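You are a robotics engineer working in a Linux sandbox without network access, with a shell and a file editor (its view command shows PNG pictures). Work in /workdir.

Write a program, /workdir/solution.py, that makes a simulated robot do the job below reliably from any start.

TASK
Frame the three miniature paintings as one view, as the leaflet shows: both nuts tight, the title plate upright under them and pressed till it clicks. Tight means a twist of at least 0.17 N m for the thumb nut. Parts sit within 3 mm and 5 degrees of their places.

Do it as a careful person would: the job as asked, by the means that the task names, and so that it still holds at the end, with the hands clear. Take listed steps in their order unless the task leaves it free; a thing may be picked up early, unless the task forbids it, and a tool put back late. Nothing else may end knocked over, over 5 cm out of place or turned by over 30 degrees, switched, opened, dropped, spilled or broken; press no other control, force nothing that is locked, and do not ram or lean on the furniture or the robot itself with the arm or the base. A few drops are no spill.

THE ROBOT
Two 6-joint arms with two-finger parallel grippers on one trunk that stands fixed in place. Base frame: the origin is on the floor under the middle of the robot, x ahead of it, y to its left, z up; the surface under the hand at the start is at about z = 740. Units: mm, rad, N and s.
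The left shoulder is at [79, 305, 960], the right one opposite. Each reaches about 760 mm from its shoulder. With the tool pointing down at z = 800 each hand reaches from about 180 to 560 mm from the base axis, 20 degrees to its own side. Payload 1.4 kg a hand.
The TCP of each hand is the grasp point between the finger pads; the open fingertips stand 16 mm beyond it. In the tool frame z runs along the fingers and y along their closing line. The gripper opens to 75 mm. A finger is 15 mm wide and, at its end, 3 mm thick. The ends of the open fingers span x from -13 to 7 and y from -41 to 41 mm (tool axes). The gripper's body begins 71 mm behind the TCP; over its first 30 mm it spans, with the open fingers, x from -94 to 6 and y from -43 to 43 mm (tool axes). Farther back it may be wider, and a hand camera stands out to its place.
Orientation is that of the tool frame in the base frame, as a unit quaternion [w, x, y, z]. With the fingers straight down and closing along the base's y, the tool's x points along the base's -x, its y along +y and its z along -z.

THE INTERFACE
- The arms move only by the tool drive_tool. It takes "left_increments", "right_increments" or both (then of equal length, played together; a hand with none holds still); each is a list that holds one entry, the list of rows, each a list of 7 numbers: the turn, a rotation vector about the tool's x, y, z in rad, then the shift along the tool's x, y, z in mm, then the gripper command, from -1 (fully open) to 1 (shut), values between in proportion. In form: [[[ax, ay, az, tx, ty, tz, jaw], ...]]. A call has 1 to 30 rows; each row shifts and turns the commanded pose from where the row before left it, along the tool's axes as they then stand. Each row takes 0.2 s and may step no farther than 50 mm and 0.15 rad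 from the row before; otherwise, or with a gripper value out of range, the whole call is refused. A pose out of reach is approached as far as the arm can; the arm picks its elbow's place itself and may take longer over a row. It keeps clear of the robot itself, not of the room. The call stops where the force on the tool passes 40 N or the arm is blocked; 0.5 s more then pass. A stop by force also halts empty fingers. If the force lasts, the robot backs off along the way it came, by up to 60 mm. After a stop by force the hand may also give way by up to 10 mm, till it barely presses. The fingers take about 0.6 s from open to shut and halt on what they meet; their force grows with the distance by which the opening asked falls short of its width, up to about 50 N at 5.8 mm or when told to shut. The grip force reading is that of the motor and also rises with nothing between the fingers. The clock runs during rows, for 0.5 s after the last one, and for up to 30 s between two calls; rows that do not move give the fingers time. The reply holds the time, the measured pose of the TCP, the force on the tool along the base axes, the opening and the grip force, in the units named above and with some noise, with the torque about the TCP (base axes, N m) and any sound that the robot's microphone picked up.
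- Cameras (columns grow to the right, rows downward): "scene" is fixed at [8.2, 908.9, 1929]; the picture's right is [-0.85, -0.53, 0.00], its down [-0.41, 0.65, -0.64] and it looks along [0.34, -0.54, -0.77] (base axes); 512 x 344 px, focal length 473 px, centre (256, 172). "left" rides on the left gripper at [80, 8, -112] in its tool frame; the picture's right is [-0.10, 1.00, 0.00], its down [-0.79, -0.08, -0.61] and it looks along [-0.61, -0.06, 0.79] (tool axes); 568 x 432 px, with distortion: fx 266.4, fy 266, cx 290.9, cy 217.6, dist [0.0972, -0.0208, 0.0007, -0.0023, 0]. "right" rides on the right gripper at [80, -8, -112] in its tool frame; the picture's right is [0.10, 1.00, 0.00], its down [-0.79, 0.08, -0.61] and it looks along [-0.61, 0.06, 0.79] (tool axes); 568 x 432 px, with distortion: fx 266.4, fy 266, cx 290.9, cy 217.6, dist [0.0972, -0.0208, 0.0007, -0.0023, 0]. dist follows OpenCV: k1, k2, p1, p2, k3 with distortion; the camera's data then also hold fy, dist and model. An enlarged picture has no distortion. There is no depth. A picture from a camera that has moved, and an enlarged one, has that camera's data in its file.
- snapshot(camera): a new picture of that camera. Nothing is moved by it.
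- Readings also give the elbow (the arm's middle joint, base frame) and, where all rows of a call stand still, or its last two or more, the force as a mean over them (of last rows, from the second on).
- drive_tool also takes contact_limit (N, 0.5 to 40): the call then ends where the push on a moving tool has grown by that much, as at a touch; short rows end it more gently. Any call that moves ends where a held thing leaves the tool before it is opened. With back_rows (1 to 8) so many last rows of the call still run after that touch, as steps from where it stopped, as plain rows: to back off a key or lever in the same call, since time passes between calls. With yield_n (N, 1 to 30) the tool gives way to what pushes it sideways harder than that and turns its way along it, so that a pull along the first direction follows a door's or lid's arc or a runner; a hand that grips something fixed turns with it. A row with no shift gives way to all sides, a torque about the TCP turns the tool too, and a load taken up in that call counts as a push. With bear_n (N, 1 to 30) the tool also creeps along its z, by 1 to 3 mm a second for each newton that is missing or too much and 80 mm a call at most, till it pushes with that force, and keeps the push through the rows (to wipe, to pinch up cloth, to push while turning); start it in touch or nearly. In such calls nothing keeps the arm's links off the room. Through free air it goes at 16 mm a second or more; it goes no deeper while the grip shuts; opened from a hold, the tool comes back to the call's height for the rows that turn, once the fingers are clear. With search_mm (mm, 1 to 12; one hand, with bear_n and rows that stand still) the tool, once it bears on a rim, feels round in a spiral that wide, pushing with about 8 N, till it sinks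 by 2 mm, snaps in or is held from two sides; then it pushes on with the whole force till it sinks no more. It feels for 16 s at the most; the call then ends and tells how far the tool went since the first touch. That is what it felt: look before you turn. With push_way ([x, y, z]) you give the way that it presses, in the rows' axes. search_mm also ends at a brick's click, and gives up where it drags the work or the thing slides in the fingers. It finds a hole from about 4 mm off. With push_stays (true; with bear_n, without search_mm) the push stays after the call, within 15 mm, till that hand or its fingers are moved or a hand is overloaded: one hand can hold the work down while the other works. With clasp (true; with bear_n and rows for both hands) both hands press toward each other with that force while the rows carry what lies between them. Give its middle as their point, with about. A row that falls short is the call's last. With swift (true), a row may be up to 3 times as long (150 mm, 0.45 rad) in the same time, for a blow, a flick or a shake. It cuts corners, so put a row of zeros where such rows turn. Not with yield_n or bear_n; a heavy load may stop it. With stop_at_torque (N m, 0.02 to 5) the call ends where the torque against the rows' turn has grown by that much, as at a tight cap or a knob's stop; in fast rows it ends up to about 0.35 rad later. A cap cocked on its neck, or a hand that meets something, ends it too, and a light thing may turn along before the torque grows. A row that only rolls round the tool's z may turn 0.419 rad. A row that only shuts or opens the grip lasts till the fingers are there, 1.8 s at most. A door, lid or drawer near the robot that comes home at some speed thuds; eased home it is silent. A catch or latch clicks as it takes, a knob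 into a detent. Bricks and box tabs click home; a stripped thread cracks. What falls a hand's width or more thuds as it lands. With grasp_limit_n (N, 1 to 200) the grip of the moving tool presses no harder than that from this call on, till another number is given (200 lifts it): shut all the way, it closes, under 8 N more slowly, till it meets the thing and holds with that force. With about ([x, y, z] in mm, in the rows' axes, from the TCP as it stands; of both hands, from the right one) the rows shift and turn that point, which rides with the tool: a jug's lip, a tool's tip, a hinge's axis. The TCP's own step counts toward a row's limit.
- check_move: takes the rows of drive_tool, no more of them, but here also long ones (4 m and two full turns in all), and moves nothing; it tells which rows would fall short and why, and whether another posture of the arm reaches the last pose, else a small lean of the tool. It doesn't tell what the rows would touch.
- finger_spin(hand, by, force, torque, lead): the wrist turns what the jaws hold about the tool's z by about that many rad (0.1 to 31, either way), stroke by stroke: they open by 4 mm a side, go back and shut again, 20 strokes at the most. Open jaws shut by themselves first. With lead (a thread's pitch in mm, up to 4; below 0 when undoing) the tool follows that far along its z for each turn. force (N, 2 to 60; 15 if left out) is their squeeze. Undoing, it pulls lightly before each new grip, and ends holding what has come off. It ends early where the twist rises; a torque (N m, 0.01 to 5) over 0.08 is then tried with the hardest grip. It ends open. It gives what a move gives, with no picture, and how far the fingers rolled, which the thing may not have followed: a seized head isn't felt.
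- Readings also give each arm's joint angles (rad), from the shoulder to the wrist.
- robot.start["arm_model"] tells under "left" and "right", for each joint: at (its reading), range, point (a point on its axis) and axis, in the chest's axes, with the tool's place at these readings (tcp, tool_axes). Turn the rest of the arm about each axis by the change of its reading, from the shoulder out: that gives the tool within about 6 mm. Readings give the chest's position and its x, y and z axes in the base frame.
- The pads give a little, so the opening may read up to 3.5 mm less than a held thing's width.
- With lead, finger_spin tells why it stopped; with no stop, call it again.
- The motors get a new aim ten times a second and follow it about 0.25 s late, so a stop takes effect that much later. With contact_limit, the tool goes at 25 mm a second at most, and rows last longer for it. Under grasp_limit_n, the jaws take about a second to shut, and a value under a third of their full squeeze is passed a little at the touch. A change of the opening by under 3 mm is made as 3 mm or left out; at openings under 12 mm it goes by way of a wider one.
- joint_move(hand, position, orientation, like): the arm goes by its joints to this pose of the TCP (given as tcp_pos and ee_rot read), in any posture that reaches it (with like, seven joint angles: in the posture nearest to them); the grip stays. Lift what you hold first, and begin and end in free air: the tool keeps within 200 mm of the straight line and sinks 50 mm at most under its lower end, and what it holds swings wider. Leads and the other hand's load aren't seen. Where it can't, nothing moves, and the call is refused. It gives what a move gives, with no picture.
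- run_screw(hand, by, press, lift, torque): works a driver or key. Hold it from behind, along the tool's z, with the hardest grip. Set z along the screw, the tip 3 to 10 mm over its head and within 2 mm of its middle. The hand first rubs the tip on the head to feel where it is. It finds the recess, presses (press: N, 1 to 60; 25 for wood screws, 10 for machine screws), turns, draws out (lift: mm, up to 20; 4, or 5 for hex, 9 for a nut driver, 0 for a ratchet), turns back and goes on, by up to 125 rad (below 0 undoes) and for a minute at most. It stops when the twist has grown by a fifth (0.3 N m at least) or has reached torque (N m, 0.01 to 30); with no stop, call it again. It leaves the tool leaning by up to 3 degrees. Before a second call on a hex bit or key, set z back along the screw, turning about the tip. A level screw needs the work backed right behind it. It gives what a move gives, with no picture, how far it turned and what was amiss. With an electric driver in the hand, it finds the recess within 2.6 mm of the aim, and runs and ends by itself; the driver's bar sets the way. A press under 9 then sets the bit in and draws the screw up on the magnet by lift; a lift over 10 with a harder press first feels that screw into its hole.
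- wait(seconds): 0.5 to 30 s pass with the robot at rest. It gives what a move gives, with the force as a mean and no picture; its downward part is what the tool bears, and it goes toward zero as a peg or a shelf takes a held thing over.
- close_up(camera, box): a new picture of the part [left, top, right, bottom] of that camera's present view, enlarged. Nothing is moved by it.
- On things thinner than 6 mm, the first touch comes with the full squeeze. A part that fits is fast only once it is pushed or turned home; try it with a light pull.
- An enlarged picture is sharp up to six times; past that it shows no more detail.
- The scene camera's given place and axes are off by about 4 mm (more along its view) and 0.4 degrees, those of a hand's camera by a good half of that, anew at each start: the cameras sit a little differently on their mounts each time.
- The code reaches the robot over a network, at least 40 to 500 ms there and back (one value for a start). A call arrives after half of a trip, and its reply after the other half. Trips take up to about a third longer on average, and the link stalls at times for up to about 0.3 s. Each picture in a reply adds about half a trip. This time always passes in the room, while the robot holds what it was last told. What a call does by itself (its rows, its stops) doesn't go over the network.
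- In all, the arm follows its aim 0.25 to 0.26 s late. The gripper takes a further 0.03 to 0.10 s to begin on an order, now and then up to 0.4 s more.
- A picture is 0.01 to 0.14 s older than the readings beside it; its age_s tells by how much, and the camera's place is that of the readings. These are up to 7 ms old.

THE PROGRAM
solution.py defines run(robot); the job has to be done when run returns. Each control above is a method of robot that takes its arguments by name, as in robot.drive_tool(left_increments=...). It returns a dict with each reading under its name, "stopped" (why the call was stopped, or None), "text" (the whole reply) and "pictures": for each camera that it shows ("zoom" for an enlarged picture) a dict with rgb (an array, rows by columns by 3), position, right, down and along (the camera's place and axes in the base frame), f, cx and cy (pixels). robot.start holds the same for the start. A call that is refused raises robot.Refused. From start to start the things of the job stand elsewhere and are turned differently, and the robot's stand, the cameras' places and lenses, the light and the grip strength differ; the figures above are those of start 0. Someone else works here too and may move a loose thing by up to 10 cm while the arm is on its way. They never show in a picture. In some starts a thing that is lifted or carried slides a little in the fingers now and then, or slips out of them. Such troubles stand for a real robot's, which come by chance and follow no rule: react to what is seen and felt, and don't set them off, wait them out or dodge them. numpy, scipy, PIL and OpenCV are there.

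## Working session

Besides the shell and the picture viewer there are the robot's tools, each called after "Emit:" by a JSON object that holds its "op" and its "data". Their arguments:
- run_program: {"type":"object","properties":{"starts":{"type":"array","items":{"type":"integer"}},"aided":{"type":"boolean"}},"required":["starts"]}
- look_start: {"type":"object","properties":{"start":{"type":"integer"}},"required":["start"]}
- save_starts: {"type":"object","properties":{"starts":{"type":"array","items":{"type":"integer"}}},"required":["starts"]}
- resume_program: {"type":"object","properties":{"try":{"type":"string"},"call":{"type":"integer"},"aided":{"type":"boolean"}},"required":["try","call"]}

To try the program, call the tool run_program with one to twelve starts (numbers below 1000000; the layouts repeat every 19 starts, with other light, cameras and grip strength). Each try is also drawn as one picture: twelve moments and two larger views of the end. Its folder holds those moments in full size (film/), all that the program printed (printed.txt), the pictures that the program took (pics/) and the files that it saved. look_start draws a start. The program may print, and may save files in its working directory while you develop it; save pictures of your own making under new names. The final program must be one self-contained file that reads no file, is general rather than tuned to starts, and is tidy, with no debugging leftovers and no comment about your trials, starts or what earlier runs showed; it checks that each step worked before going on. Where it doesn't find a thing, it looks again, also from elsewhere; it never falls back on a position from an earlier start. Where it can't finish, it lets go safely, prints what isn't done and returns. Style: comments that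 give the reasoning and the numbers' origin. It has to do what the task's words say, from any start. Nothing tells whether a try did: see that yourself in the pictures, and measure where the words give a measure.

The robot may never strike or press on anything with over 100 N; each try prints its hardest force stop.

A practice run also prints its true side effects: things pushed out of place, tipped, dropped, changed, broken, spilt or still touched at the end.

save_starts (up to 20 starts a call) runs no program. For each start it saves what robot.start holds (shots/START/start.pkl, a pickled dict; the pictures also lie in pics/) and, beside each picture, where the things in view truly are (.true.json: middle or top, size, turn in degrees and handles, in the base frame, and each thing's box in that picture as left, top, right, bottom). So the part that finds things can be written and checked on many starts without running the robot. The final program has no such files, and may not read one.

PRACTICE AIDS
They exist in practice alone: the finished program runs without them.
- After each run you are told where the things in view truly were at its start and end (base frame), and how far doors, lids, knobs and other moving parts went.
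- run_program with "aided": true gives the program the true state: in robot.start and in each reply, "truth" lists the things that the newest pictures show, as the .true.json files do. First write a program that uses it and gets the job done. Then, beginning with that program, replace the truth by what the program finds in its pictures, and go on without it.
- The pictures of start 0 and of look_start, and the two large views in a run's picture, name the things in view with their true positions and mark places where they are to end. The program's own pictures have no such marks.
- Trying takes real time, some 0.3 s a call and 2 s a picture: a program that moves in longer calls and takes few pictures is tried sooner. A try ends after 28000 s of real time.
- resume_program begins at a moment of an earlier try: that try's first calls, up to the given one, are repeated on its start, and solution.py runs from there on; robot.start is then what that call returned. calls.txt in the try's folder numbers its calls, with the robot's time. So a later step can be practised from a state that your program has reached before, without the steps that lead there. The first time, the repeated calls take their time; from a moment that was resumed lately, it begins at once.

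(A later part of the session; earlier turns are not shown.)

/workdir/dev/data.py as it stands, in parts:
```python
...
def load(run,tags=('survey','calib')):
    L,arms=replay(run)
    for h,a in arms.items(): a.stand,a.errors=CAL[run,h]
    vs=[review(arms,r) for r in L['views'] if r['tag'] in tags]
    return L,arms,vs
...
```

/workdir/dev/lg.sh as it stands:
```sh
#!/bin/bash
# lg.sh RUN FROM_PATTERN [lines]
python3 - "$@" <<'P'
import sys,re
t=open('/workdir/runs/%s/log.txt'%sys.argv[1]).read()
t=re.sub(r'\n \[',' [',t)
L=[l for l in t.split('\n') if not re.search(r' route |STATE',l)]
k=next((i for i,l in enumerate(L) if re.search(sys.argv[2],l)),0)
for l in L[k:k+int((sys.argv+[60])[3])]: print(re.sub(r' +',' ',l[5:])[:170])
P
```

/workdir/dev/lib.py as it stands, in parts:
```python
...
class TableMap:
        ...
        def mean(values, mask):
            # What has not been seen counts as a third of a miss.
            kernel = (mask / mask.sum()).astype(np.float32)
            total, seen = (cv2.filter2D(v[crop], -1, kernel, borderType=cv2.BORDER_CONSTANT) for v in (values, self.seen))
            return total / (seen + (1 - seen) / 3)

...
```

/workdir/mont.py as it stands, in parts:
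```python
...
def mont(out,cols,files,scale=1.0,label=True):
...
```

```bash
cd /workdir; dev/lg.sh 031_start45 'sight' 48; echo; dev/lg.sh 031_start48 '=====' 50
```

```text
#29 sight 0.26 91 [30.6 -6.4 -17.8 | -5.5 -0.2 -2.8]
#29 sight 0.35 108 [24.5 15.1 -20.6 | -1.6 3.8 -1.9]
#29 sight 0.39 54 [-2.2 -15.3 5.7 | -1.0 -0.8 -0.5]
#29 sight 0.25 14 [-5.9 -0.1 -0.9 | 0.2 1.2 -0.3]
#29 board 0.70 2 [490.3 -198.4 739.6 | -0.5 -0.0 -89.5]
#29 sight 0.50 159 [-5.7 3.1 4.5 | 2.9 0.3 1.6]
#29 sight 0.37 97 [1.0 -8.1 -0.0 | -0.3 -0.1 -0.0]
#29 sight 0.59 127 [-3.0 -0.3 -0.7 | 0.5 -0.0 0.2]
#29 sight 0.40 86 [0.9 0.5 1.0 | -0.1 0.4 0.2]
#29 sight 0.49 89 [-1.9 0.5 -0.5 | -0.5 0.6 0.1]
#29 board 0.78 5 [461.9 -194.9 736.0 | -1.1 0.1 -89.9]
#31 sight 0.56 247 [-2.3 -0.3 0.0 | 0.2 0.5 0.2]
#33 sight 0.53 291 [0.4 1.6 -0.4 | -0.1 -0.2 -0.1]
#35 sight 0.50 237 [0.5 2.3 0.8 | -0.3 -0.0 -0.2]
#35 misfit [1.16 2.17 2.77 1.28 2.02 2.34 0.96 2.43]
#38 sight 0.46 222 [2.9 3.0 2.2 | 0.0 -0.1 0.0]
#40 sight 0.46 233 [2.8 0.3 -0.3 | -0.5 -0.1 -0.0]
#42 sight 0.51 263 [1.2 -2.0 0.8 | -0.4 0.2 0.1]
#42 misfit [1.88 3.69 1.36 2.7 2.89]
#42 find plain rail 0.57 [-373.9 198.9 -2.4 | -0.0 0.5 154.2]
#42 find marked rail 0.50 [474.8 118.3 -0.8 | 0.0 0.3 28.0]
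#42 find yellow painting 0.00 False
#42 find blue painting 0.43 [60.7 -142.3 -0.6 | 0.2 -0.0 52.9]
#42 find green painting 0.54 [-249.7 -96.6 -2.0 | -0.1 -0.0 -58.1]
#42 find plate 0.21 [337.3 -165.2 -0.1 | 0.0 0.0 28.2]
#42 find left rail 0.58 [261.5 50.7 -0.8 | -0.2 0.1 94.9]
#42 find right rail 0.45 [-345.2 -157.3 -0.7 | -0.2 0.2 85.5]
#42 find left nut 0.39 [-301.8 34.8 -0.7 | -0.1 -0.1 -0.3]
#42 find right nut 0.38 [-122.2 147.5 -0.9 | -0.0 -0.2 -1.1]
#42 labels [-0.01 0.44]
#67 find plain rail 0.59 [-373.6 199.7 -3.4 | 0.0 0.2 154.5]
#67 find marked rail 0.53 [476.8 119.9 -2.7 | 0.1 -0.1 27.9]
#67 find yellow painting 0.00 False
#67 find blue painting 0.45 [60.5 -142.8 -1.0 | 0.2 -0.1 53.0]
#67 find green painting 0.54 [-249.7 -96.6 -2.0 | -0.1 -0.0 -58.1]
#67 find plate 0.34 [339.6 -169.0 -1.0 | -0.1 0.0 15.2]
#67 find left rail 0.58 [261.5 50.7 -0.8 | -0.2 0.1 94.9]
#67 find right rail 0.50 [-343.8 -157.6 -3.6 | -0.1 0.2 85.5]
#67 find left nut 0.42 [-121.8 147.8 -1.3 | 0.0 -0.2 3.5]
#67 find right nut 0.39 [-301.9 34.5 -1.7 | -0.0 -0.1 0.2]
#67 labels [-0. 0.42]
#67 ===== yellow painting
#69 find yellow painting 0.00 False
#69 labels [nan nan]
#71 find yellow painting 0.00 False
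#71 labels [nan nan]
#73 find yellow painting 0.00 False
#73 labels [nan nan]

#42 ===== yellow painting
#42 PLAN yellow painting ('left', True, '0.3', '[-13.6 0.0 21.3 | 180.0 15.0 180.0]', '[-76.0 0.0 14.8 | 0.0 0.0 0.0]')
#44 look yellow painting 0.42 75 [-0.7 0.3 -0.7 | 0.2 -1.0 -1.3]
#45 arrive [0.13 0.28 4.5 ] 0.3
#46 arrive [ 0.61 -0.87 -1.57] 1.1
#48 gripped yellow painting 49.0 [-0.95 1.94 -1.26]
#50 held 0.30 41 0 [0.4 -0.8 -2.4 | 0.1 2.3 -0.2]
#53 held 0.65 93 0 [2.5 -1.0 -4.0 | 0.2 0.9 -0.1]
#54 board 0.54 182 [1.2 1.1 1.1 | 0.4 -0.1 -0.1] [182, 179]
#54 to goal [3.4 -1.6 36.9 | 0.3 -1.6 0.3]
#55 arrive [ 1.16 -1.94 3.16] 2.3
#56 arrive [-0.03 -0.04 -0.36] 0.1
#57 held 0.60 86 0 [2.9 -1.2 -4.8 | 0.0 0.6 -0.2]
#58 board 0.47 194 [0.7 0.3 0.6 | 0.2 -0.2 -0.1] [194, 192]
#58 to goal [2.0 0.8 10.6 | -0.1 -0.4 -0.2]
#59 arrive [ 0.15 -0.04 -0.54] 0.2
#60 held 0.58 82 0 [3.1 -1.3 -5.0 | -0.0 0.7 -0.2]
#61 board 0.46 193 [0.1 -0.2 -0.1 | -0.0 -0.1 0.0] [193, 191]
#61 to goal [1.2 1.2 9.8 | -0.2 -0.1 0.3]
#62 level 1.5 [-1.1 -0.29 0.74] [ 0.7 -1.2 -0.2]
#64 felt -3.5 0 TRUE [0. 0. 0.2] yaw -90.0 tilt 0
#65 held 0.51 50 0 [2.9 -1.1 -4.7 | 0.6 0.2 -0.2]
#66 board 0.45 191 [-0.3 -0.4 0.3 | 0.1 -0.1 0.0] [190, 191]
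#66 to goal [0.3 -0.1 -1.9 | 0.2 -0.4 0.1]
#66 heights -2.0 [-2.04 -1.67] TRUE [0. 0. 0.2] yaw -90.0 tilt 0
#69 board 0.53 192 [0.8 0.6 -0.7 | -0.1 -0.2 -0.1] [188, 192]
#69 SEATED yellow painting 0.43 28 share 0.76 off 0.7 [-0.2 0.7 -0.1 | 0.0 -0.0 0.0] [0.7 0.8 0.7 | 0.4 -3.6 0.4] TRUE [0. 0. 0.2] yaw -90.0 tilt 0
#71 board 0.56 208 [-2.5 -0.9 -0.4 | 0.2 0.2 -0.0] [208, 207]
#71 SEATED yellow painting 0.35 38 share 0.71 off 0.8 [0.1 0.7 -0.2 | 0.0 -0.0 0.2] [0.8 0.7 0.4 | 0.5 -3.3 0.2] TRUE [0. 0. 0.2] yaw -90.0 tilt 0
#71 upright 0.24721397974564557
#71 SETBACK the yellow painting does not lie right 
#74 PLAN yellow painting ('left', True, '0.3', '[-13.6 0.0 21.3 | 180.0 15.0 180.0]', '[-76.0 0.0 14.8 | 0.0 0.0 0.0]')
#76 look yellow painting 0.52 70 [-0.4 -0.4 -0.1 | 0.6 -0.6 0.5]
#77 arrive [ 1.47 -0.33 3.86] 1.5
#78 arrive [ 0.42 -0.15 -0.28] 0.4
#80 gripped yellow painting 49.0 [ 0.02 -0.64 -0.05]
#82 held 0.66 93 0 [-1.4 -1.2 -3.1 | -1.4 3.6 -0.3]
#84 held 0.65 93 0 [-1.4 -1.3 -3.1 | -1.4 3.6 -0.4]
#85 board 0.54 170 [0.6 -0.9 -0.1 | -0.2 -0.1 0.1] [170, 168]
#85 to goal [1.6 -0.5 35.1 | -0.7 -0.1 0.2]
#86 arrive [ 0.18 -2.32 2.41] 2.4
#87 arrive [0.48 1.48 0.55] 1.6
#88 arrive [-0.13 -0.25 -2.35] 0.3
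#89 held 0.57 82 0 [-1.7 -1.2 -2.9 | -1.8 3.3 -0.4]
#90 board 0.45 176 [1.5 -0.1 0.2 | -0.1 -0.3 -0.2] [176, 174]
#90 to goal [0.6 0.3 9.5 | -0.3 -0.2 -0.1]
#91 level 1.5 [ 0.29 -0.93 3.35] [ 1. -0.8 1.1]
#92 level 0.0 [ 0.04 -0.38 1.11] [ 5.3 -3.9 -0.3]
#93 felt 1.1 0 TRUE [ 0. -1. 1.2] yaw -90.0 tilt 0
#94 held 0.49 49 0 [-1.5 -1.3 -2.5 | -1.5 2.3 -0.7]
```

```bash
cd /workdir; cat mont.py | head -20; ls runs/031_start45/pics | grep png | head -24 | tr '\n' ' '; ./mont.py /tmp/m.png 3 0.9 runs/031_start45/pics/070_left.png runs/031_start45/pics/072_left.png runs/031_start45/pics/011_left.png runs/031_start48/fits/069_seated_yellow_painting.jpg runs/031_start48/fits/050_held_yellow_painting.jpg runs/031_start48/fits/044_yellow_painting.jpg; ls -la /tmp/m.png
```

```text
#!/usr/bin/env python3
"""mont.py out cols [scale] files... : contact sheet"""
import sys,cv2,numpy as np,os
def mont(out,cols,files,scale=1.0,label=True):
    ims=[cv2.imread(f) if isinstance(f,str) else f for f in files]
    if scale!=1: ims=[cv2.resize(i,None,fx=scale,fy=scale,interpolation=cv2.INTER_AREA if scale<1 else cv2.INTER_CUBIC) for i in ims]
    h=max(i.shape[0] for i in ims); w=max(i.shape[1] for i in ims)
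    rows=(len(ims)+cols-1)//cols
    M=np.zeros((rows*h,cols*w,3),np.uint8)
    for k,i in enumerate(ims):
        y,x=k//cols*h,k%cols*w
        M[y:y+i.shape[0],x:x+i.shape[1]]=i
        if label and isinstance(files[k],str): cv2.putText(M,os.path.basename(files[k])[:-4],(x+3,y+14),0,0.45,(255,0,255),1)
    cv2.imwrite(out,M)
if __name__=='__main__':
    a=sys.argv[1:]
    try: sc=float(a[2]); fs=a[3:]
    except ValueError: sc=1; fs=a[2:]
    mont(a[0],int(a[1]),fs,sc)
000_left.png 000_right.png 000_scene.png 004_left.png 006_left.png 009_left.png 011_left.png 014_left.png 016_left.png 017_zoom.png 021_right.png 024_right.png 026_right.png 029_right.png 031_right.png 034_right.png 035_zoom.png 039_zoom.png 042_zoom.png 044_zoom.png 050_zoom.png 052_zoom.png 055_zoom.png 058_left.png -rw-r--r-- 1 agent agent 953471 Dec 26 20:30 /tmp/m.png[ WARN:0@0.015] global loadsave.cpp:275 findDecoder imread_('runs/031_start45/pics/072_left.png'): can't open/read file: check file path/integrity
Traceback (most recent call last):
  File "/workdir/./mont.py", line 19, in <module>
    mont(a[0],int(a[1]),fs,sc)
    ~~~~^^^^^^^^^^^^^^^^^^^^^^
  File "/workdir/./mont.py", line 6, in mont
    if scale!=1: ims=[cv2.resize(i,None,fx=scale,fy=scale,interpolation=cv2.INTER_AREA if scale<1 else cv2.INTER_CUBIC) for i in ims]
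                      ~~~~~~~~~~^^^^^^^^^^^^^^^^^^^^^^^^^^^^^^^^^^^^^^^^^^^^^^^^^^^^^^^^^^^^^^^^^^^^^^^^^^^^^^^^^^^^^^^
cv2.error: OpenCV(4.12.0) /io/opencv/modules/imgproc/src/resize.cpp:4208: error: (-215:Assertion failed) !ssize.empty() in function 'resize'
```

```bash
cd /workdir; cat > dev/vw.py <<'E'
"""vw.py out cols scale RUN:n ... (or files)"""
import sys,pickle,cv2,numpy as np
from mont import mont
cache={}
def views(run):
    if run not in cache:
        f=open(f'runs/{run}/views.pkl','rb'); L=[]
        while f.peek(1): L.append(pickle.load(f))
        cache[run]=L
    return cache[run]
ims=[]
for a in sys.argv[4:]:
    if ':' in a:
        run,ns=a.split(':')
        for n in ns.split(','):
            v=min(views(run),key=lambda v:abs(v['n']-int(n))); im=cv2.imdecode(v['picture']['rgb'],1)[...,::-1].copy()
            cv2.putText(im,'%s #%d %s'%(run[4:],v['n'],v['hand']),(4,16),0,.55,(255,0,255),1); ims.append(im)
    else: ims.append(a)
mont(sys.argv[1],int(sys.argv[2]),ims,float(sys.argv[3]))
E
./py dev/vw.py /tmp/m.png 3 0.9 031_start45:69,71,12 runs/031_start48/fits/069_seated_yellow_painting.jpg runs/031_start48/fits/050_held_yellow_painting.jpg runs/031_start48/fits/044_yellow_painting.jpg && echo ok
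```

```text
ok
```

View /tmp/m.png

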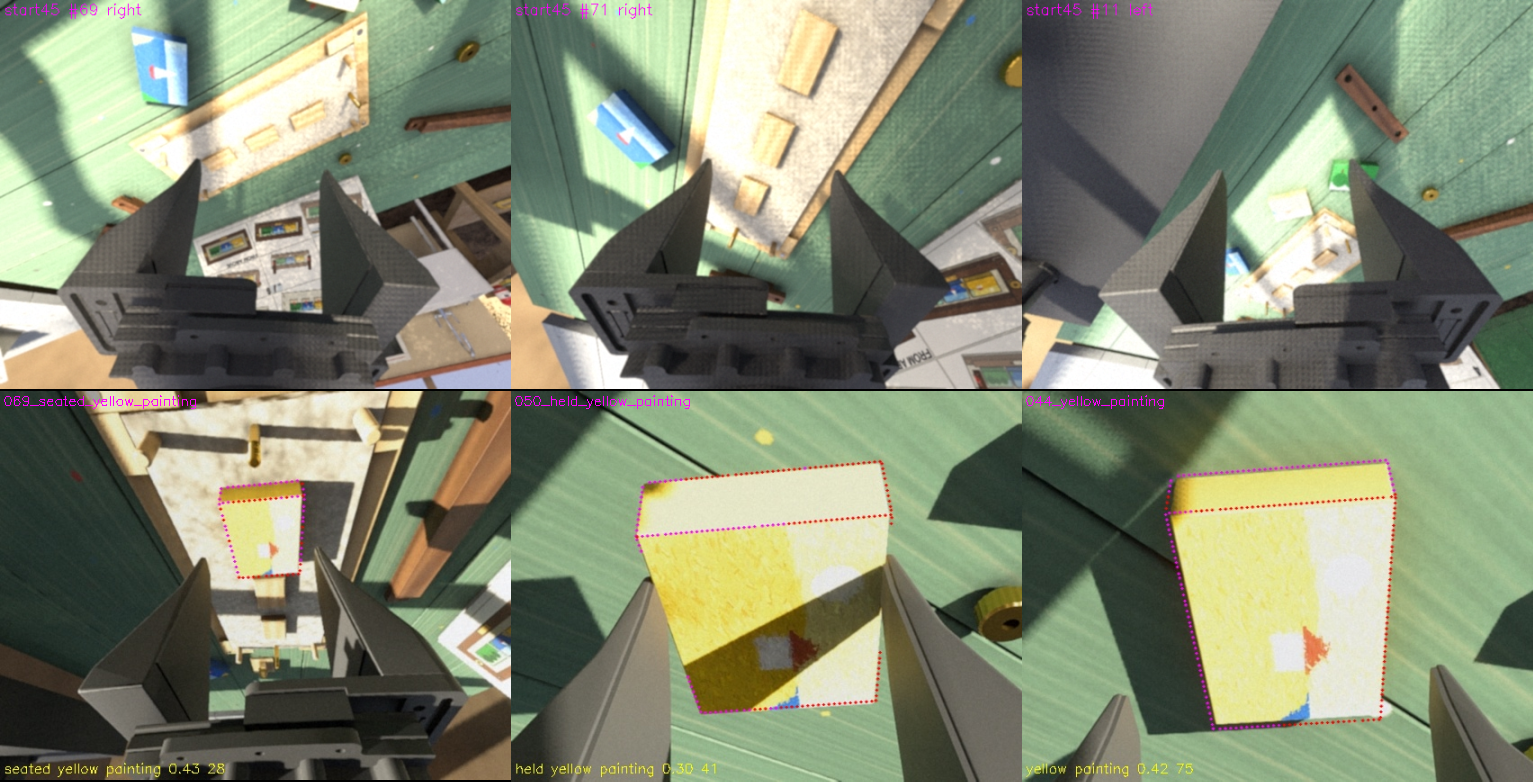

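```bash
cd /workdir; ls dev | tr '\n' ' '; ./py dev/vw.py /tmp/m.png 4 0.7 031_start38:3,5,7,9,11,13,17,19,21,23,25,27 && echo ok
./py - <<'E'
import pickle,cv2,numpy as np,glob
for d in sorted(glob.glob('runs/031_*')):
    f=open(d+'/views.pkl','rb'); out={'left':[],'right':[]}
    k=0
    while f.peek(1) and k<60:
        v=pickle.load(f); im=cv2.imdecode(v['picture']['rgb'],1); k+=1
        im=cv2.GaussianBlur(im,(0,0),1.0).reshape(-1,3)
        out[v['hand']].append(np.r_[np.percentile(im,99.8,axis=0),im.mean()])
    print(d[9:],*[' %s p99.8 min %s med %s mean %.0f-%.0f'%(h[0],np.min(o,0)[:3].astype(int),np.median(o,0)[:3].astype(int),np.min(o,0)[3],np.max(o,0)[3]) for h,o in out.items()])
E
```

```text
__pycache__ base.py c1.py c3.py cal011.pkl cal012.pkl data.py found.pkl geom.py geom2.py hooks.py layouts.pkl lg.sh lib.py lint.py p1.py p2.py q1.py resume.txt st.py sub.py util.py v1.py vis.py vw.py ok
start38  l p99.8 min [255 255 255] med [255 255 255] mean 89-160  r p99.8 min [248 247 251] med [255 255 255] mean 81-171
start39  l p99.8 min [251 244 210] med [255 255 255] mean 69-157  r p99.8 min [229 233 236] med [248 252 254] mean 68-152
start40  l p99.8 min [234 235 192] med [255 253 251] mean 79-108  r p99.8 min [147 141 161] med [208 221 223] mean 60-107
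start41  l p99.8 min [205 188 169] med [255 255 255] mean 74-110  r p99.8 min [138 148 129] med [202 208 185] mean 66-106
start43  l p99.8 min [ 98 137 105] med [247 252 255] mean 59-166  r p99.8 min [ 94 130 132] med [255 255 255] mean 54-140
start45  l p99.8 min [163 193 160] med [254 252 250] mean 89-153  r p99.8 min [224 219 199] med [255 254 251] mean 89-152
start46  l p99.8 min [158 186 152] med [252 253 247] mean 101-165  r p99.8 min [162 187 218] med [254 252 254] mean 96-163
start47  l p99.8 min [223 209 202] med [252 255 254] mean 81-130  r p99.8 min [167 191 216] med [255 255 255] mean 96-158
start48  l p99.8 min [222 222 217] med [238 238 236] mean 83-158  r p99.8 min [235 237 236] med [248 249 248] mean 89-129
start49  l p99.8 min [243 239 232] med [255 255 255] mean 80-143  r p99.8 min [235 248 207] med [255 255 255] mean 57-189
start50  l p99.8 min [241 244 217] med [255 255 255] mean 92-155  r p99.8 min [231 215 206] med [249 231 223] mean 85-130
start56  l p99.8 min [184 184 152] med [252 252 249] mean 106-166  r p99.8 min [244 234 209] med [255 251 251] mean 112-165
```

View /tmp/m.png

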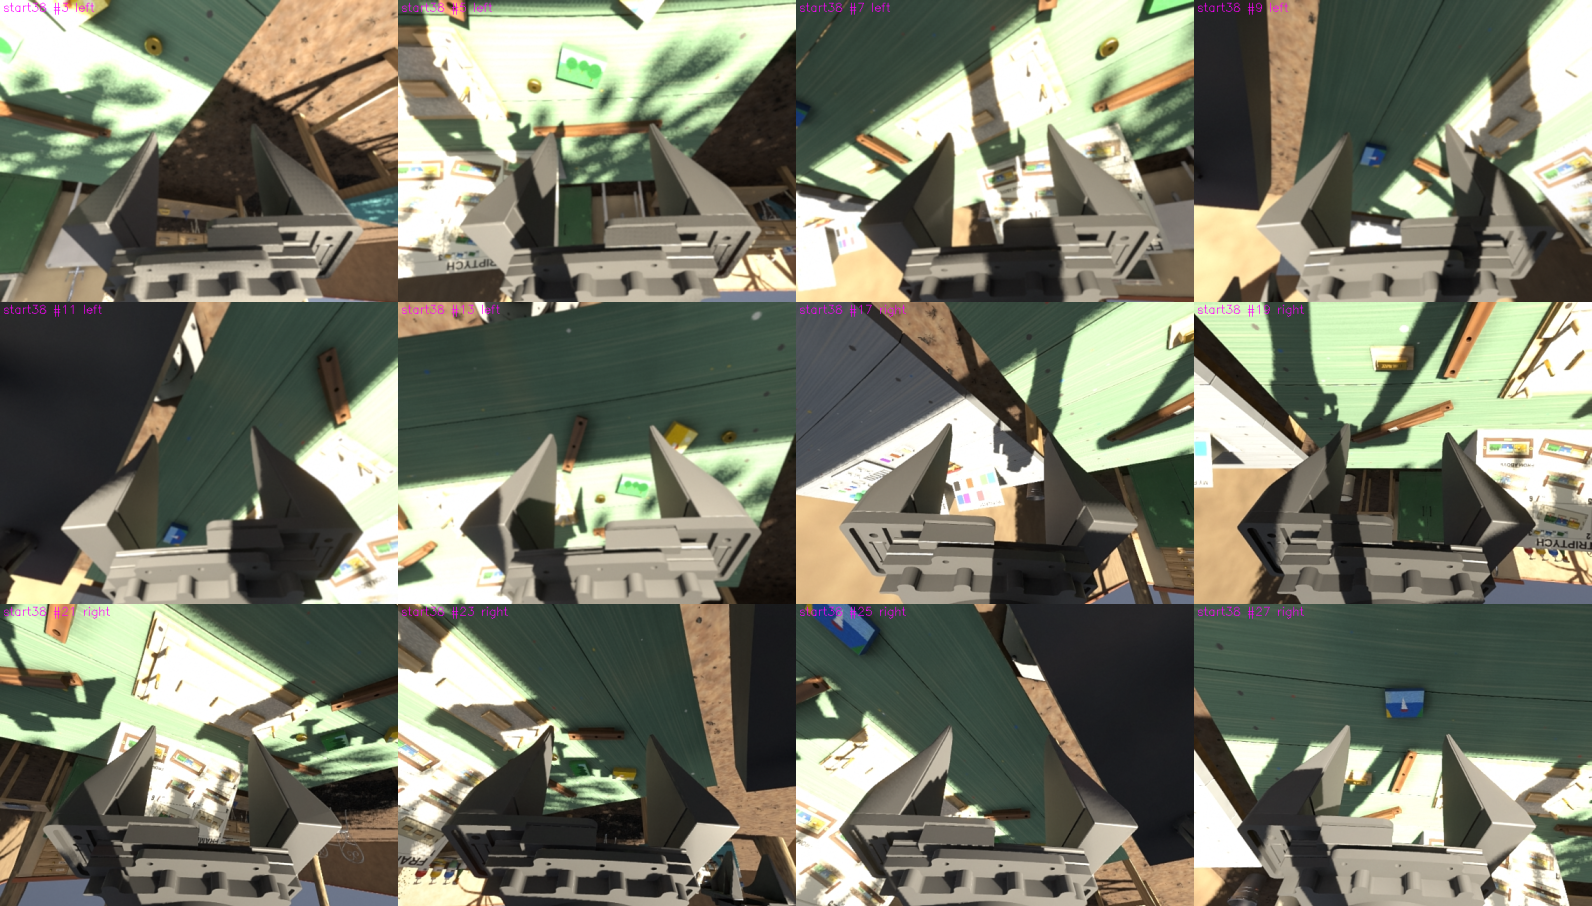

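```bash
cd /workdir; for s in 40 46 50 56; do echo "== $s"; sed ':a;N;$!ba;s/\n \[/ [/g' runs/031_start$s/log.txt | grep -n -B4 -A7 "left the tool\|slipped out" | grep -v "route\|STATE\|labels\|arrive" | cut -d' ' -f2- | sed 's/  */ /g' | cut -c1-190 | head -52; done
```

```text
== 40
239 #96 gripped blue painting 48.3 [ 0.59 -0.27 10.08]
243 #98 held 0.71 76 0 [-3.7 0.1 -2.5 | -0.5 0.9 -0.1]
248 #99 STOP right stopped in row 9 (right hand): the held thing left the tool; the commanded pose is now the measured one
248 #99 TEXT ['stopped in row 9 (right hand): the held thing left the tool; the commanded pose is now the measured one']
248 #99 SETBACK the right arm was stopped: stopped in row 9 (right hand): the held thing left the tool; the commanded pose is now the measured one 
257 #104 find blue painting 0.19 [217.8 -65.4 0.1 | 0.0 -0.0 91.7]
262 #106 find blue painting 0.21 [219.0 -67.0 0.2 | 0.0 0.0 97.7]
== 46
172 #69 look blue painting 0.80 127 [-2.1 0.0 0.5 | -0.3 0.1 0.2]
175 #72 gripped blue painting 49.6 [ 0.71 0.74 -0.32]
178 #73 STOP right stopped in row 6 (right hand): the held thing left the tool; the commanded pose is now the measured one
178 #73 TEXT ['stopped in row 6 (right hand): the held thing left the tool; the commanded pose is now the measured one']
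178 #73 SETBACK the blue painting slipped out 
185 #78 find blue painting 0.45 [234.3 -174.4 0.4 | 0.1 0.0 14.7]
185 #78 PLAN blue painting ('right', True, '1.0', '[16.4 0.0 20.6 | 180.0 -20.0 180.0]', '[0.0 0.0 14.8 | 0.0 0.0 0.0]')
190 #80 look blue painting 0.01 0 [-3.1 5.5 0.2 | -0.0 -0.0 4.7]
--
394 #158 gripped plain rail 21.5 [-0.87 0.8 1.94]
398 #160 held 0.84 72 0 [0.6 0.9 1.2 | -0.1 -2.0 0.1]
400 #161 STOP left stopped in row 5 (left hand): the held thing left the tool; the commanded pose is now the measured one
400 #161 TEXT ['stopped in row 5 (left hand): the held thing left the tool; the commanded pose is now the measured one']
400 #161 SETBACK the left arm was stopped: stopped in row 5 (left hand): the held thing left the tool; the commanded pose is now the measured one 
410 #166 find plain rail 0.68 [-391.5 75.7 -0.6 | 0.1 0.1 9.7]
411 #166 PLAN plain rail ('left', False, '6.8', '[-1.0 -1.4 20.7 | -172.0 0.0 0.0]', '[-240.0 -115.0 0.0 | 0.0 0.0 160.0]')
419 #168 look plain rail 0.75 63 [-0.8 -1.9 3.4 | 0.1 -0.2 -0.1]
--
429 #175 gripped plain rail 21.5 [ 1.16 0.53 -0.41]
432 #177 held 0.88 73 0 [0.1 0.6 -5.0 | -0.3 -0.7 0.0]
435 #178 STOP left stopped in row 5 (left hand): the held thing left the tool; the commanded pose is now the measured one
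435 #178 TEXT ['stopped in row 5 (left hand): the held thing left the tool; the commanded pose is now the measured one']
435 #178 SETBACK the left arm was stopped: stopped in row 5 (left hand): the held thing left the tool; the commanded pose is now the measured one 
444 #183 find plain rail 0.59 [-392.3 81.4 -0.9 | -0.0 -0.0 10.2]
445 #183 PLAN plain rail ('left', True, '7.3', '[-90.7 -2.3 21.8 | 159.5 38.2 167.0]', '[0.0 54.2 16.0 | 6.0 0.0 0.0]')
450 #185 look plain rail 0.43 85 [4.7 -1.3 -2.6 | -0.6 -0.0 -0.2]
== 50
#623 gripped plate 13.8 [-0.4 0.25 0.83]
#624 STOP right stopped in row 6 (right hand): the held thing left the tool; the commanded pose is now the measured one
#624 TEXT ['stopped in row 6 (right hand): the held thing left the tool; the commanded pose is now the measured one']
#624 SETBACK the plate slipped out 
#629 find plate 0.00 False
#631 find plate 0.00 False
== 56
183 #69 look blue painting 0.81 123 [0.7 1.0 0.1 | -0.1 0.3 -0.0]
188 #72 gripped blue painting 49.0 [ 0.96 -2.35 1.84]
191 #73 STOP right stopped in row 6 (right hand): the held thing left the tool; the commanded pose is now the measured one
191 #73 TEXT ['stopped in row 6 (right hand): the held thing left the tool; the commanded pose is now the measured one']
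191 #73 SETBACK the blue painting slipped out 
198 #78 find blue painting 0.59 [113.8 -164.7 0.2 | -0.0 -0.0 148.1]
199 #78 PLAN blue painting ('right', True, '0.5', '[15.6 0.0 20.7 | 180.0 -15.0 180.0]', '[0.0 0.0 14.8 | 0.0 0.0 0.0]')
204 #80 look blue painting 0.82 127 [0.7 1.8 0.1 | 0.0 0.3 -0.0]
```

```bash
cd /workdir; dev/lg.sh 031_start40 'PLAN blue' 34 | grep -v "labels\|arrive"; echo; dev/lg.sh 031_start46 '#185' 100 | grep -v "labels\|arrive\|board" | head -64;  ./py dev/vw.py /tmp/m.png 4 0.7 031_start40:104,106 031_start50:629,631 031_start46:78,80 && echo ok
```

```text
#76 PLAN blue painting None
#76 DRAG blue painting right 4.4 [ 92.42 -66.74 0. ]
#79 look blue painting 0.74 125 [-2.5 2.1 -0.3 | 1.3 0.4 -0.5]
#85 find blue painting 0.64 [239.5 104.5 0.2 | -0.0 0.0 19.3]
#85 PLAN blue painting ('right', True, '3.2', '[6.6 0.0 19.8 | 180.0 -35.0 180.0]', '[0.0 0.0 14.8 | 0.0 0.0 0.0]')
#87 look blue painting 0.84 133 [1.4 -2.2 0.1 | -0.3 0.2 -0.5]
#96 gripped blue painting 48.3 [ 0.59 -0.27 10.08]
#98 held 0.71 76 0 [-3.7 0.1 -2.5 | -0.5 0.9 -0.1]
#99 STOP right stopped in row 9 (right hand): the held thing left the tool; the commanded pose is now the measured one
#99 TEXT ['stopped in row 9 (right hand): the held thing left the tool; the commanded pose is now the measured one']
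#99 SETBACK the right arm was stopped: stopped in row 9 (right hand): the held thing left the tool; the commanded pose is now the measured one 
#104 find blue painting 0.19 [217.8 -65.4 0.1 | 0.0 -0.0 91.7]
#106 find blue painting 0.21 [219.0 -67.0 0.2 | 0.0 0.0 97.7]
#108 find blue painting 0.19 [220.8 -67.2 0.5 | 0.0 0.0 89.2]
#120 find blue painting 0.22 [210.7 -60.0 -0.1 | -0.0 0.0 112.0]
#133 find blue painting 0.22 [210.7 -60.0 -0.1 | -0.0 0.0 112.0]
#146 find blue painting 0.21 [209.7 -59.8 -0.0 | 0.0 0.0 113.0]
#159 find blue painting 0.21 [209.7 -59.8 -0.0 | 0.0 0.0 113.0]

#185 look plain rail 0.43 85 [4.7 -1.3 -2.6 | -0.6 -0.0 -0.2]
#192 gripped plain rail 19.2 [1.25 0.08 1.15]
#194 held 0.26 37 0 [6.8 -1.7 3.8 | 0.7 -1.5 -0.5]
#196 held 0.21 31 0 [6.9 -1.5 4.1 | 0.6 -1.6 -0.4]
#197 to goal [0.8 2.3 33.8 | -0.1 0.4 -0.5]
#201 held 0.22 32 0 [6.6 -1.4 4.1 | 0.8 -1.5 -0.4]
#202 to goal [-0.1 2.9 23.5 | 0.2 0.1 0.2]
#203 level 16.2 [ 1.29 1.31 20.43] [ 1.5 -0.2 0.8]
#204 swayed [ 1.23 -3.14 15.09] [-0.3 0.2 0.5]
#205 level 6.1 [ 1.94 -0.55 15.59] [ 2. -0.4 2.4]
#206 swayed [-5.78 1.92 14.02] [-3.4 2. 1.8]
#207 felt 14.0 0 TRUE [-16. 9. 23.2] yaw 92.0 tilt 84
#208 held 0.25 38 0 [-5.5 -0.3 6.0 | 1.0 1.2 -0.6]
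#209 to goal [-19.2 10.9 18.2 | 1.1 3.2 0.8]
#209 heights 23.4 [26.77 11.8 ] TRUE [-16. 9. 23.2] yaw 92.0 tilt 84
#211 held 0.24 47 3 [-22.9 0.8 9.3 | 11.5 1.4 -0.9]
#212 to goal [-34.1 9.5 29.4 | 10.7 3.1 0.5]
#216 held 0.24 26 0 [6.0 -0.9 1.4 | -0.2 0.2 0.3]
#217 to goal [19.3 -27.6 13.9 | -12.9 -1.1 1.4]
#221 held 0.21 31 0 [6.3 -0.8 2.4 | -0.3 -0.2 0.3]
#222 to goal [1.5 1.3 27.4 | 0.3 -0.4 -0.3]
#226 held 0.22 31 0 [6.3 -0.9 2.4 | -0.3 -0.2 0.3]
#227 to goal [-0.4 3.3 23.5 | 0.1 0.2 0.1]
#229 level 16.2 [ 1.17 1.84 21.39] [ 0. -1.7 1.2]
#230 swayed [-0.48 -2.96 14.58] [-3.6 1.3 0. ]
#231 level 5.6 [ 0.64 -1.03 15.25] [-2.7 1.5 1.9]
#232 swayed [-6.26 10.56 8.33] [-1.4 2.3 -0.9]
#233 level 0.0 [-4.02 11.2 4.75] [-0.5 0.8 0.1]
#234 swayed [-5.74 11.13 -1.35] [-0.3 1. -1.2]
#236 felt -1.9 1 TRUE [-17. 17. 5.2] yaw 91.0 tilt 80
#237 held 0.24 34 0 [6.5 -0.8 3.5 | -0.3 -1.1 0.4]
#238 to goal [-6.4 16.8 -2.4 | 3.8 -0.5 0.3]
#238 heights -1.5 [-1.9 0.62] TRUE [-17. 17. 5.2] yaw 91.0 tilt 80
#241 SEATED plain rail 0.03 3 share 0.40 off 0.6 [0.3 0.2 0.0 | 0.0 0.0 -0.2] [0.9 -3.4 9.1 | 0.7 5.6 -1.3] TRUE [-17. 19. 0.2] yaw 91.0 tilt 98
#243 SEATED plain rail 0.03 6 share 0.11 off 1.5 [-0.1 0.8 0.0 | -0.0 -0.0 0.3] [1.8 8.2 16.9 | 17.7 2.1 2.9] TRUE [-17. 19. 0.2] yaw 91.0 tilt 98
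#243 upright 0
#243 SETBACK the plain rail does not lie right 
#246 PLAN plain rail ('right', True, '2.6', '[90.7 -0.0 20.9 | 180.0 40.0 -0.0]', '[0.0 54.1 15.4 | 3.0 0.0 0.0]')
#249 look plain rail 0.07 13 [1.5 0.1 -0.1 | 6.1 -0.3 -1.8]
#251 find plain rail 0.00 False
#253 find plain rail 0.00 False
#255 find plain rail 0.00 False
#267 find plain rail 0.00 False
#280 find plain rail 0.00 False
#293 find plain rail 0.00 False
#306 find plain rail 0.00 False
#306 SETBACK the plain rail was not found 
#312 SEATED plain rail 0.18 19 share 0.79 off 5.2 [2.1 -3.3 -0.1 | 0.0 -0.0 0.6] [3.7 -4.6 2.4 | 1.6 -1.4 0.9] TRUE [-17. 19. 0.2] yaw 91.0 tilt 98
#314 SEATED plain rail 0.10 21 share 0.27 off 2.7 [1.1 -2.2 0.0 | 0.0 0.1 0.1] [-2.9 13.8 2.3 | -10.3 -3.8 -2.5] TRUE [-17. 19. 0.2] yaw 91.0 tilt 98
#314 upright 0
#314 PLAN plain rail ('right', True, '6.4', '[91.4 -2.1 21.4 | -157.9 42.8 15.4]', '[0.0 54.1 15.4 | 3.0 0.0 0.0]')
#316 look plain rail 0.32 52 [0.1 -0.1 1.1 | -8.5 0.4 2.9]
#325 gripped plain rail 0.0 [ 5.36 -21.61 -22.95]
#325 SETBACK the fingers missed the plain rail 
#328 PLAN plain rail None
#328 SETBACK the plain rail cannot be gripped where it lies 
ok
```

View /tmp/m.png

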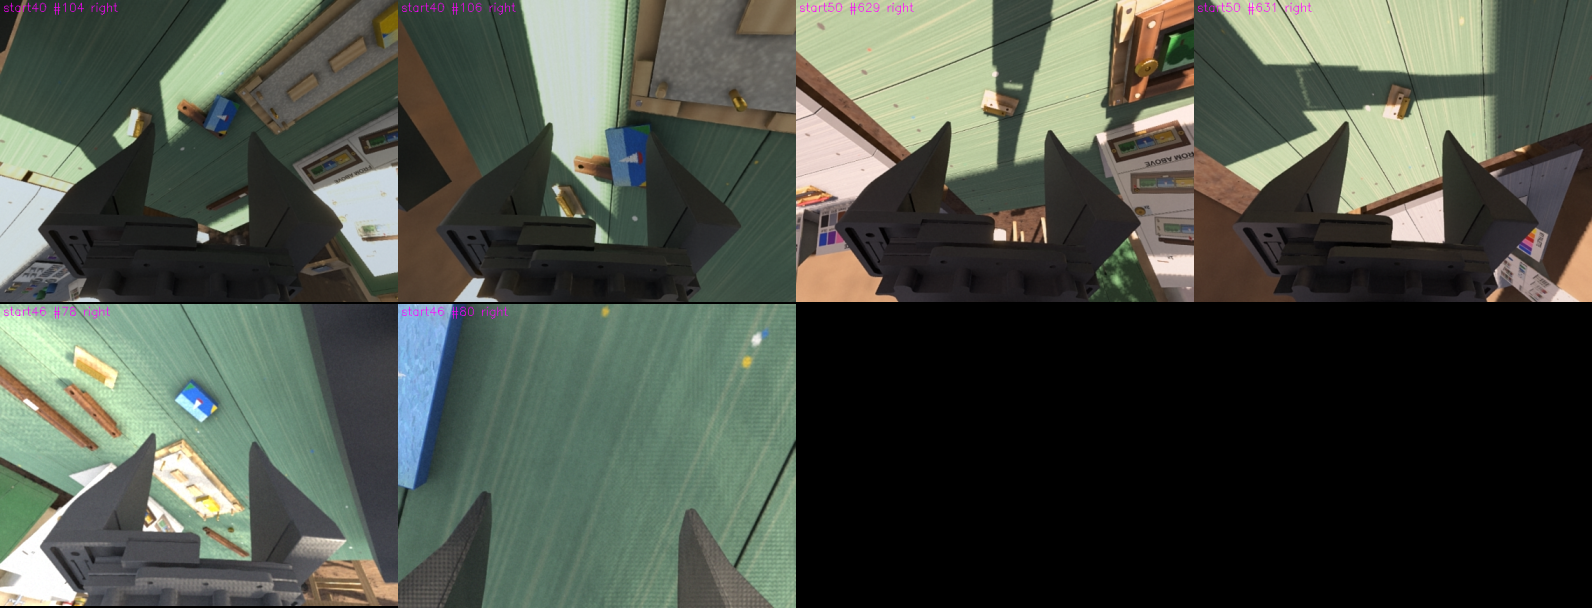

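```bash
cd /workdir; dev/lg.sh 031_start43 '===== plate' 42 | grep -v "labels\|board"; echo; dev/lg.sh 031_start41 'turns' 12 | grep -v "labels\|board"; echo;  dev/lg.sh 031_start47 '===== right nut' 120 | grep -v "labels\|board\|arrive\|level" | head -44
```

```text
#651 ===== plate
#651 PLAN plate ('right', True, '0.1', '[-0.1 0.0 32.8 | 180.0 5.0 -0.0]', '[0.0 -54.0 18.8 | 0.0 0.0 0.0]')
#653 look plate 0.69 127 [1.1 0.3 0.3 | -0.7 -0.0 -0.1]
#653 title 0.80 0.43
#654 arrive [0.2 4.86 4.56] 4.9
#655 arrive [ 0.18 -1.22 -3.22] 1.2
#656 arrive [0.45 0.3 0.68] 0.5
#658 gripped plate 0.0 [ 1.44 -0.2 -0.37]
#658 SETBACK the fingers missed the plate 
#661 PLAN plate ('right', True, '0.5', '[11.6 0.0 32.9 | 180.0 -15.0 180.0]', '[0.0 -54.0 18.8 | 0.0 0.0 0.0]')
#663 look plate 0.73 119 [-0.4 -1.5 0.4 | 1.5 0.6 -0.4]
#663 title 0.82 0.33
#664 arrive [1.91 2.97 0.02] 3.5
#665 arrive [-0.14 0.73 2.8 ] 0.7
#666 arrive [-0.39 -0.34 0.31] 0.5
#668 arrive [0.76 0.2 2.27] 0.8
#669 arrive [-0.48 -0.28 -2.19] 0.6
#670 arrive [-0.56 -0.47 -2.05] 0.7
#671 arrive [-0.54 -0.46 0.68] 0.7
#672 gripped plate 0.0 [-1.38 -1.64 1.21]
#672 SETBACK the fingers missed the plate 
#675 PLAN plate ('right', True, '2.4', '[11.3 -0.0 33.7 | 180.0 25.0 -0.0]', '[0.0 -54.0 18.8 | 0.0 0.0 0.0]')
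#677 look plate 0.66 129 [-1.6 7.6 0.3 | -1.1 -0.2 3.9]
#677 title 0.75 0.41
#678 arrive [2.42 3.59 2.66] 4.3
#679 arrive [0.17 0.01 0.05] 0.2
#681 gripped plate 13.7 [-0.06 -0.58 -2.4 ]
#683 held 0.75 38 0 [-6.7 0.8 -2.8 | 0.2 0.8 0.0]
#685 held 0.65 33 0 [-6.4 0.6 -2.7 | 0.1 0.8 -0.6]
#686 to goal [-3.5 -3.9 24.7 | 0.5 -0.7 -0.1]
#687 arrive [ 2.12 -0.97 1.43] 2.3
#688 arrive [ 0.02 -0.42 -0.05] 0.4
#691 held 0.72 29 0 [-3.2 0.4 -0.8 | 0.2 0.1 0.3]
#692 gauge -0.0 below 2.2 [1.0 -0.6 0.0 | 0.6 -1.0 1.4] [('title plate', [476.0, -107.0, 780.0], -89.0, 1)]
#695 held 0.63 33 0 [-4.6 0.0 -2.8 | -0.1 0.9 -1.0]
#696 to goal [8.9 -3.3 10.0 | -0.3 -0.3 0.4]
#697 arrive [ 0.37 0.24 -0.18] 0.5
#698 held 0.62 30 0 [-2.9 -0.4 -1.9 | -0.0 0.3 0.2]

#414 turns 6.030676139958672 [([480.0, -60.0, 782.0], 158.0, 0)]
#418 SEATED left nut 0.35 34 share 0.68 off 0.9 [0.1 0.9 0.1 | 0.0 -0.0 0.2] [-3.1 -4.1 11.1 | 5.4 -0.6 1.7] TRUE [0. 0. 0.2] yaw 158.0 tilt 0
#420 SEATED left nut 0.38 80 share 0.80 off 0.5 [0.4 0.3 0.1 | 0.0 -0.1 0.3] [0.7 1.5 -1.1 | 7.3 -3.2 0.1] TRUE [0. 0. 0.2] yaw 158.0 tilt 0
#420 upright 0
#420 SETBACK the left nut does not lie right 
#425 SEATED left nut 0.47 45 share 0.84 off 0.3 [0.0 0.1 -0.3 | 0.0 -0.0 -0.0] [-0.7 -1.2 -4.9 | 2.4 -1.6 1.3] TRUE [0. 0. 0.2] yaw 158.0 tilt 0
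#428 SEATED left nut 0.38 79 share 0.96 off 0.4 [0.0 0.4 0.0 | 0.0 -0.0 0.3] [0.7 1.0 0.0 | 2.5 -2.6 -1.1] TRUE [0. 0. 0.2] yaw 158.0 tilt 0
#428 upright 0

#454 ===== right nut
#454 PLAN right nut ('right', True, '2.2', '[3.5 -3.5 20.7 | 180.0 35.0 -45.0]', '[140.0 0.0 40.8 | 0.0 0.0 63.0]')
#457 look right nut 0.60 115 [3.2 0.9 -0.3 | -0.3 -0.4 -1.0]
#462 gripped right nut 22.4 [ 0.2 0.23 -0.74]
#464 held 0.60 81 0 [1.2 -1.9 0.1 | -0.6 -0.1 -0.2]
#466 held 0.57 79 0 [2.2 -2.6 0.4 | -0.6 -0.4 -0.1]
#467 to goal [1.5 3.5 22.8 | 0.2 -0.6 0.4]
#471 held 0.48 63 0 [2.4 -2.8 0.5 | -0.6 -0.4 -0.1]
#472 to goal [-2.4 1.2 10.3 | -0.0 0.0 0.1]
#474 held 0.49 66 0 [2.3 -2.7 0.5 | -0.5 -0.4 -0.0]
#475 to goal [-1.8 1.4 10.4 | 0.1 -0.2 0.1]
#477 held 0.49 66 0 [2.4 -2.7 0.5 | -0.5 -0.4 -0.0]
#478 to goal [-0.9 1.9 10.9 | 0.1 -0.2 0.1]
#483 swayed [-0.28 -0.08 6.51] [-2.4 -0.2 3.1]
#485 swayed [-0.84 -0.13 7.12] [-3.5 0.2 2.2]
#486 felt 7.1 0 TRUE [-6. -3. 14.2] yaw 64.0 tilt 0
#491 swayed [-0.22 0.83 6.72] [-3.3 -0.7 2.2]
#493 swayed [-0.82 0.97 7.36] [-3.7 0.3 2.9]
#494 felt 7.4 1 TRUE [-8. -2. 13.2] yaw 65.0 tilt 0
#499 swayed [1.72 0.99 6.75] [-1.3 -0.6 1.4]
#501 swayed [1.78 1.07 6.85] [-4.3 0.4 2.6]
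#502 felt 6.9 2 TRUE [-4. -3. 13.2] yaw 64.0 tilt 0
#504 held 0.50 68 0 [2.4 -2.8 0.6 | -0.7 -0.5 -0.1]
#505 to goal [-3.3 -2.1 10.3 | -0.4 0.3 0.1]
#508 held 0.49 69 0 [2.5 -2.8 0.6 | -0.7 -0.6 -0.0]
#509 to goal [-1.0 1.1 11.2 | 0.2 0.2 0.1]
#513 held 0.48 65 0 [2.3 -2.7 0.6 | -0.6 -0.6 0.0]
#514 to goal [-4.7 1.1 7.6 | 0.0 0.3 0.1]
#516 held 0.49 66 0 [2.6 -2.8 0.7 | -0.6 -0.6 -0.0]
#517 to goal [-2.3 1.9 11.7 | 0.2 -0.1 0.0]
#522 swayed [ 0.58 -0.12 7.18] [-1.5 0. 3.8]
#523 felt 7.2 3 TRUE [-5. -1. 13.2] yaw 64.0 tilt 1
#528 swayed [-1.12 -0.68 4. ] [-3.2 0. 2. ]
#530 swayed [-0.9 -0.42 2.9 ] [-3.4 0.2 2.2]
#531 felt 2.9 4 TRUE [-10. -3. 9.2] yaw 64.0 tilt 1
#532 held 0.51 64 0 [2.7 -3.0 0.8 | -0.6 -0.8 0.0]
#533 to goal [-3.0 4.3 4.2 | -0.1 0.7 0.1]
#533 heights 4.3 [4.23] TRUE [-10. -3. 9.2] yaw 64.0 tilt 1
#535 held 0.50 66 0 [2.5 -2.8 0.7 | -0.7 -0.8 0.0]
#536 to goal [-4.9 3.8 7.0 | -0.1 0.7 0.2]
#539 held 0.48 66 0 [2.6 -2.9 0.8 | -0.7 -0.7 -0.0]
#540 to goal [-1.7 1.4 10.8 | -0.0 0.1 0.3]
#542 held 0.50 67 0 [2.6 -2.9 0.8 | -0.7 -0.7 -0.0]
#543 to goal [-1.4 0.9 10.1 | 0.0 0.1 0.3]
```

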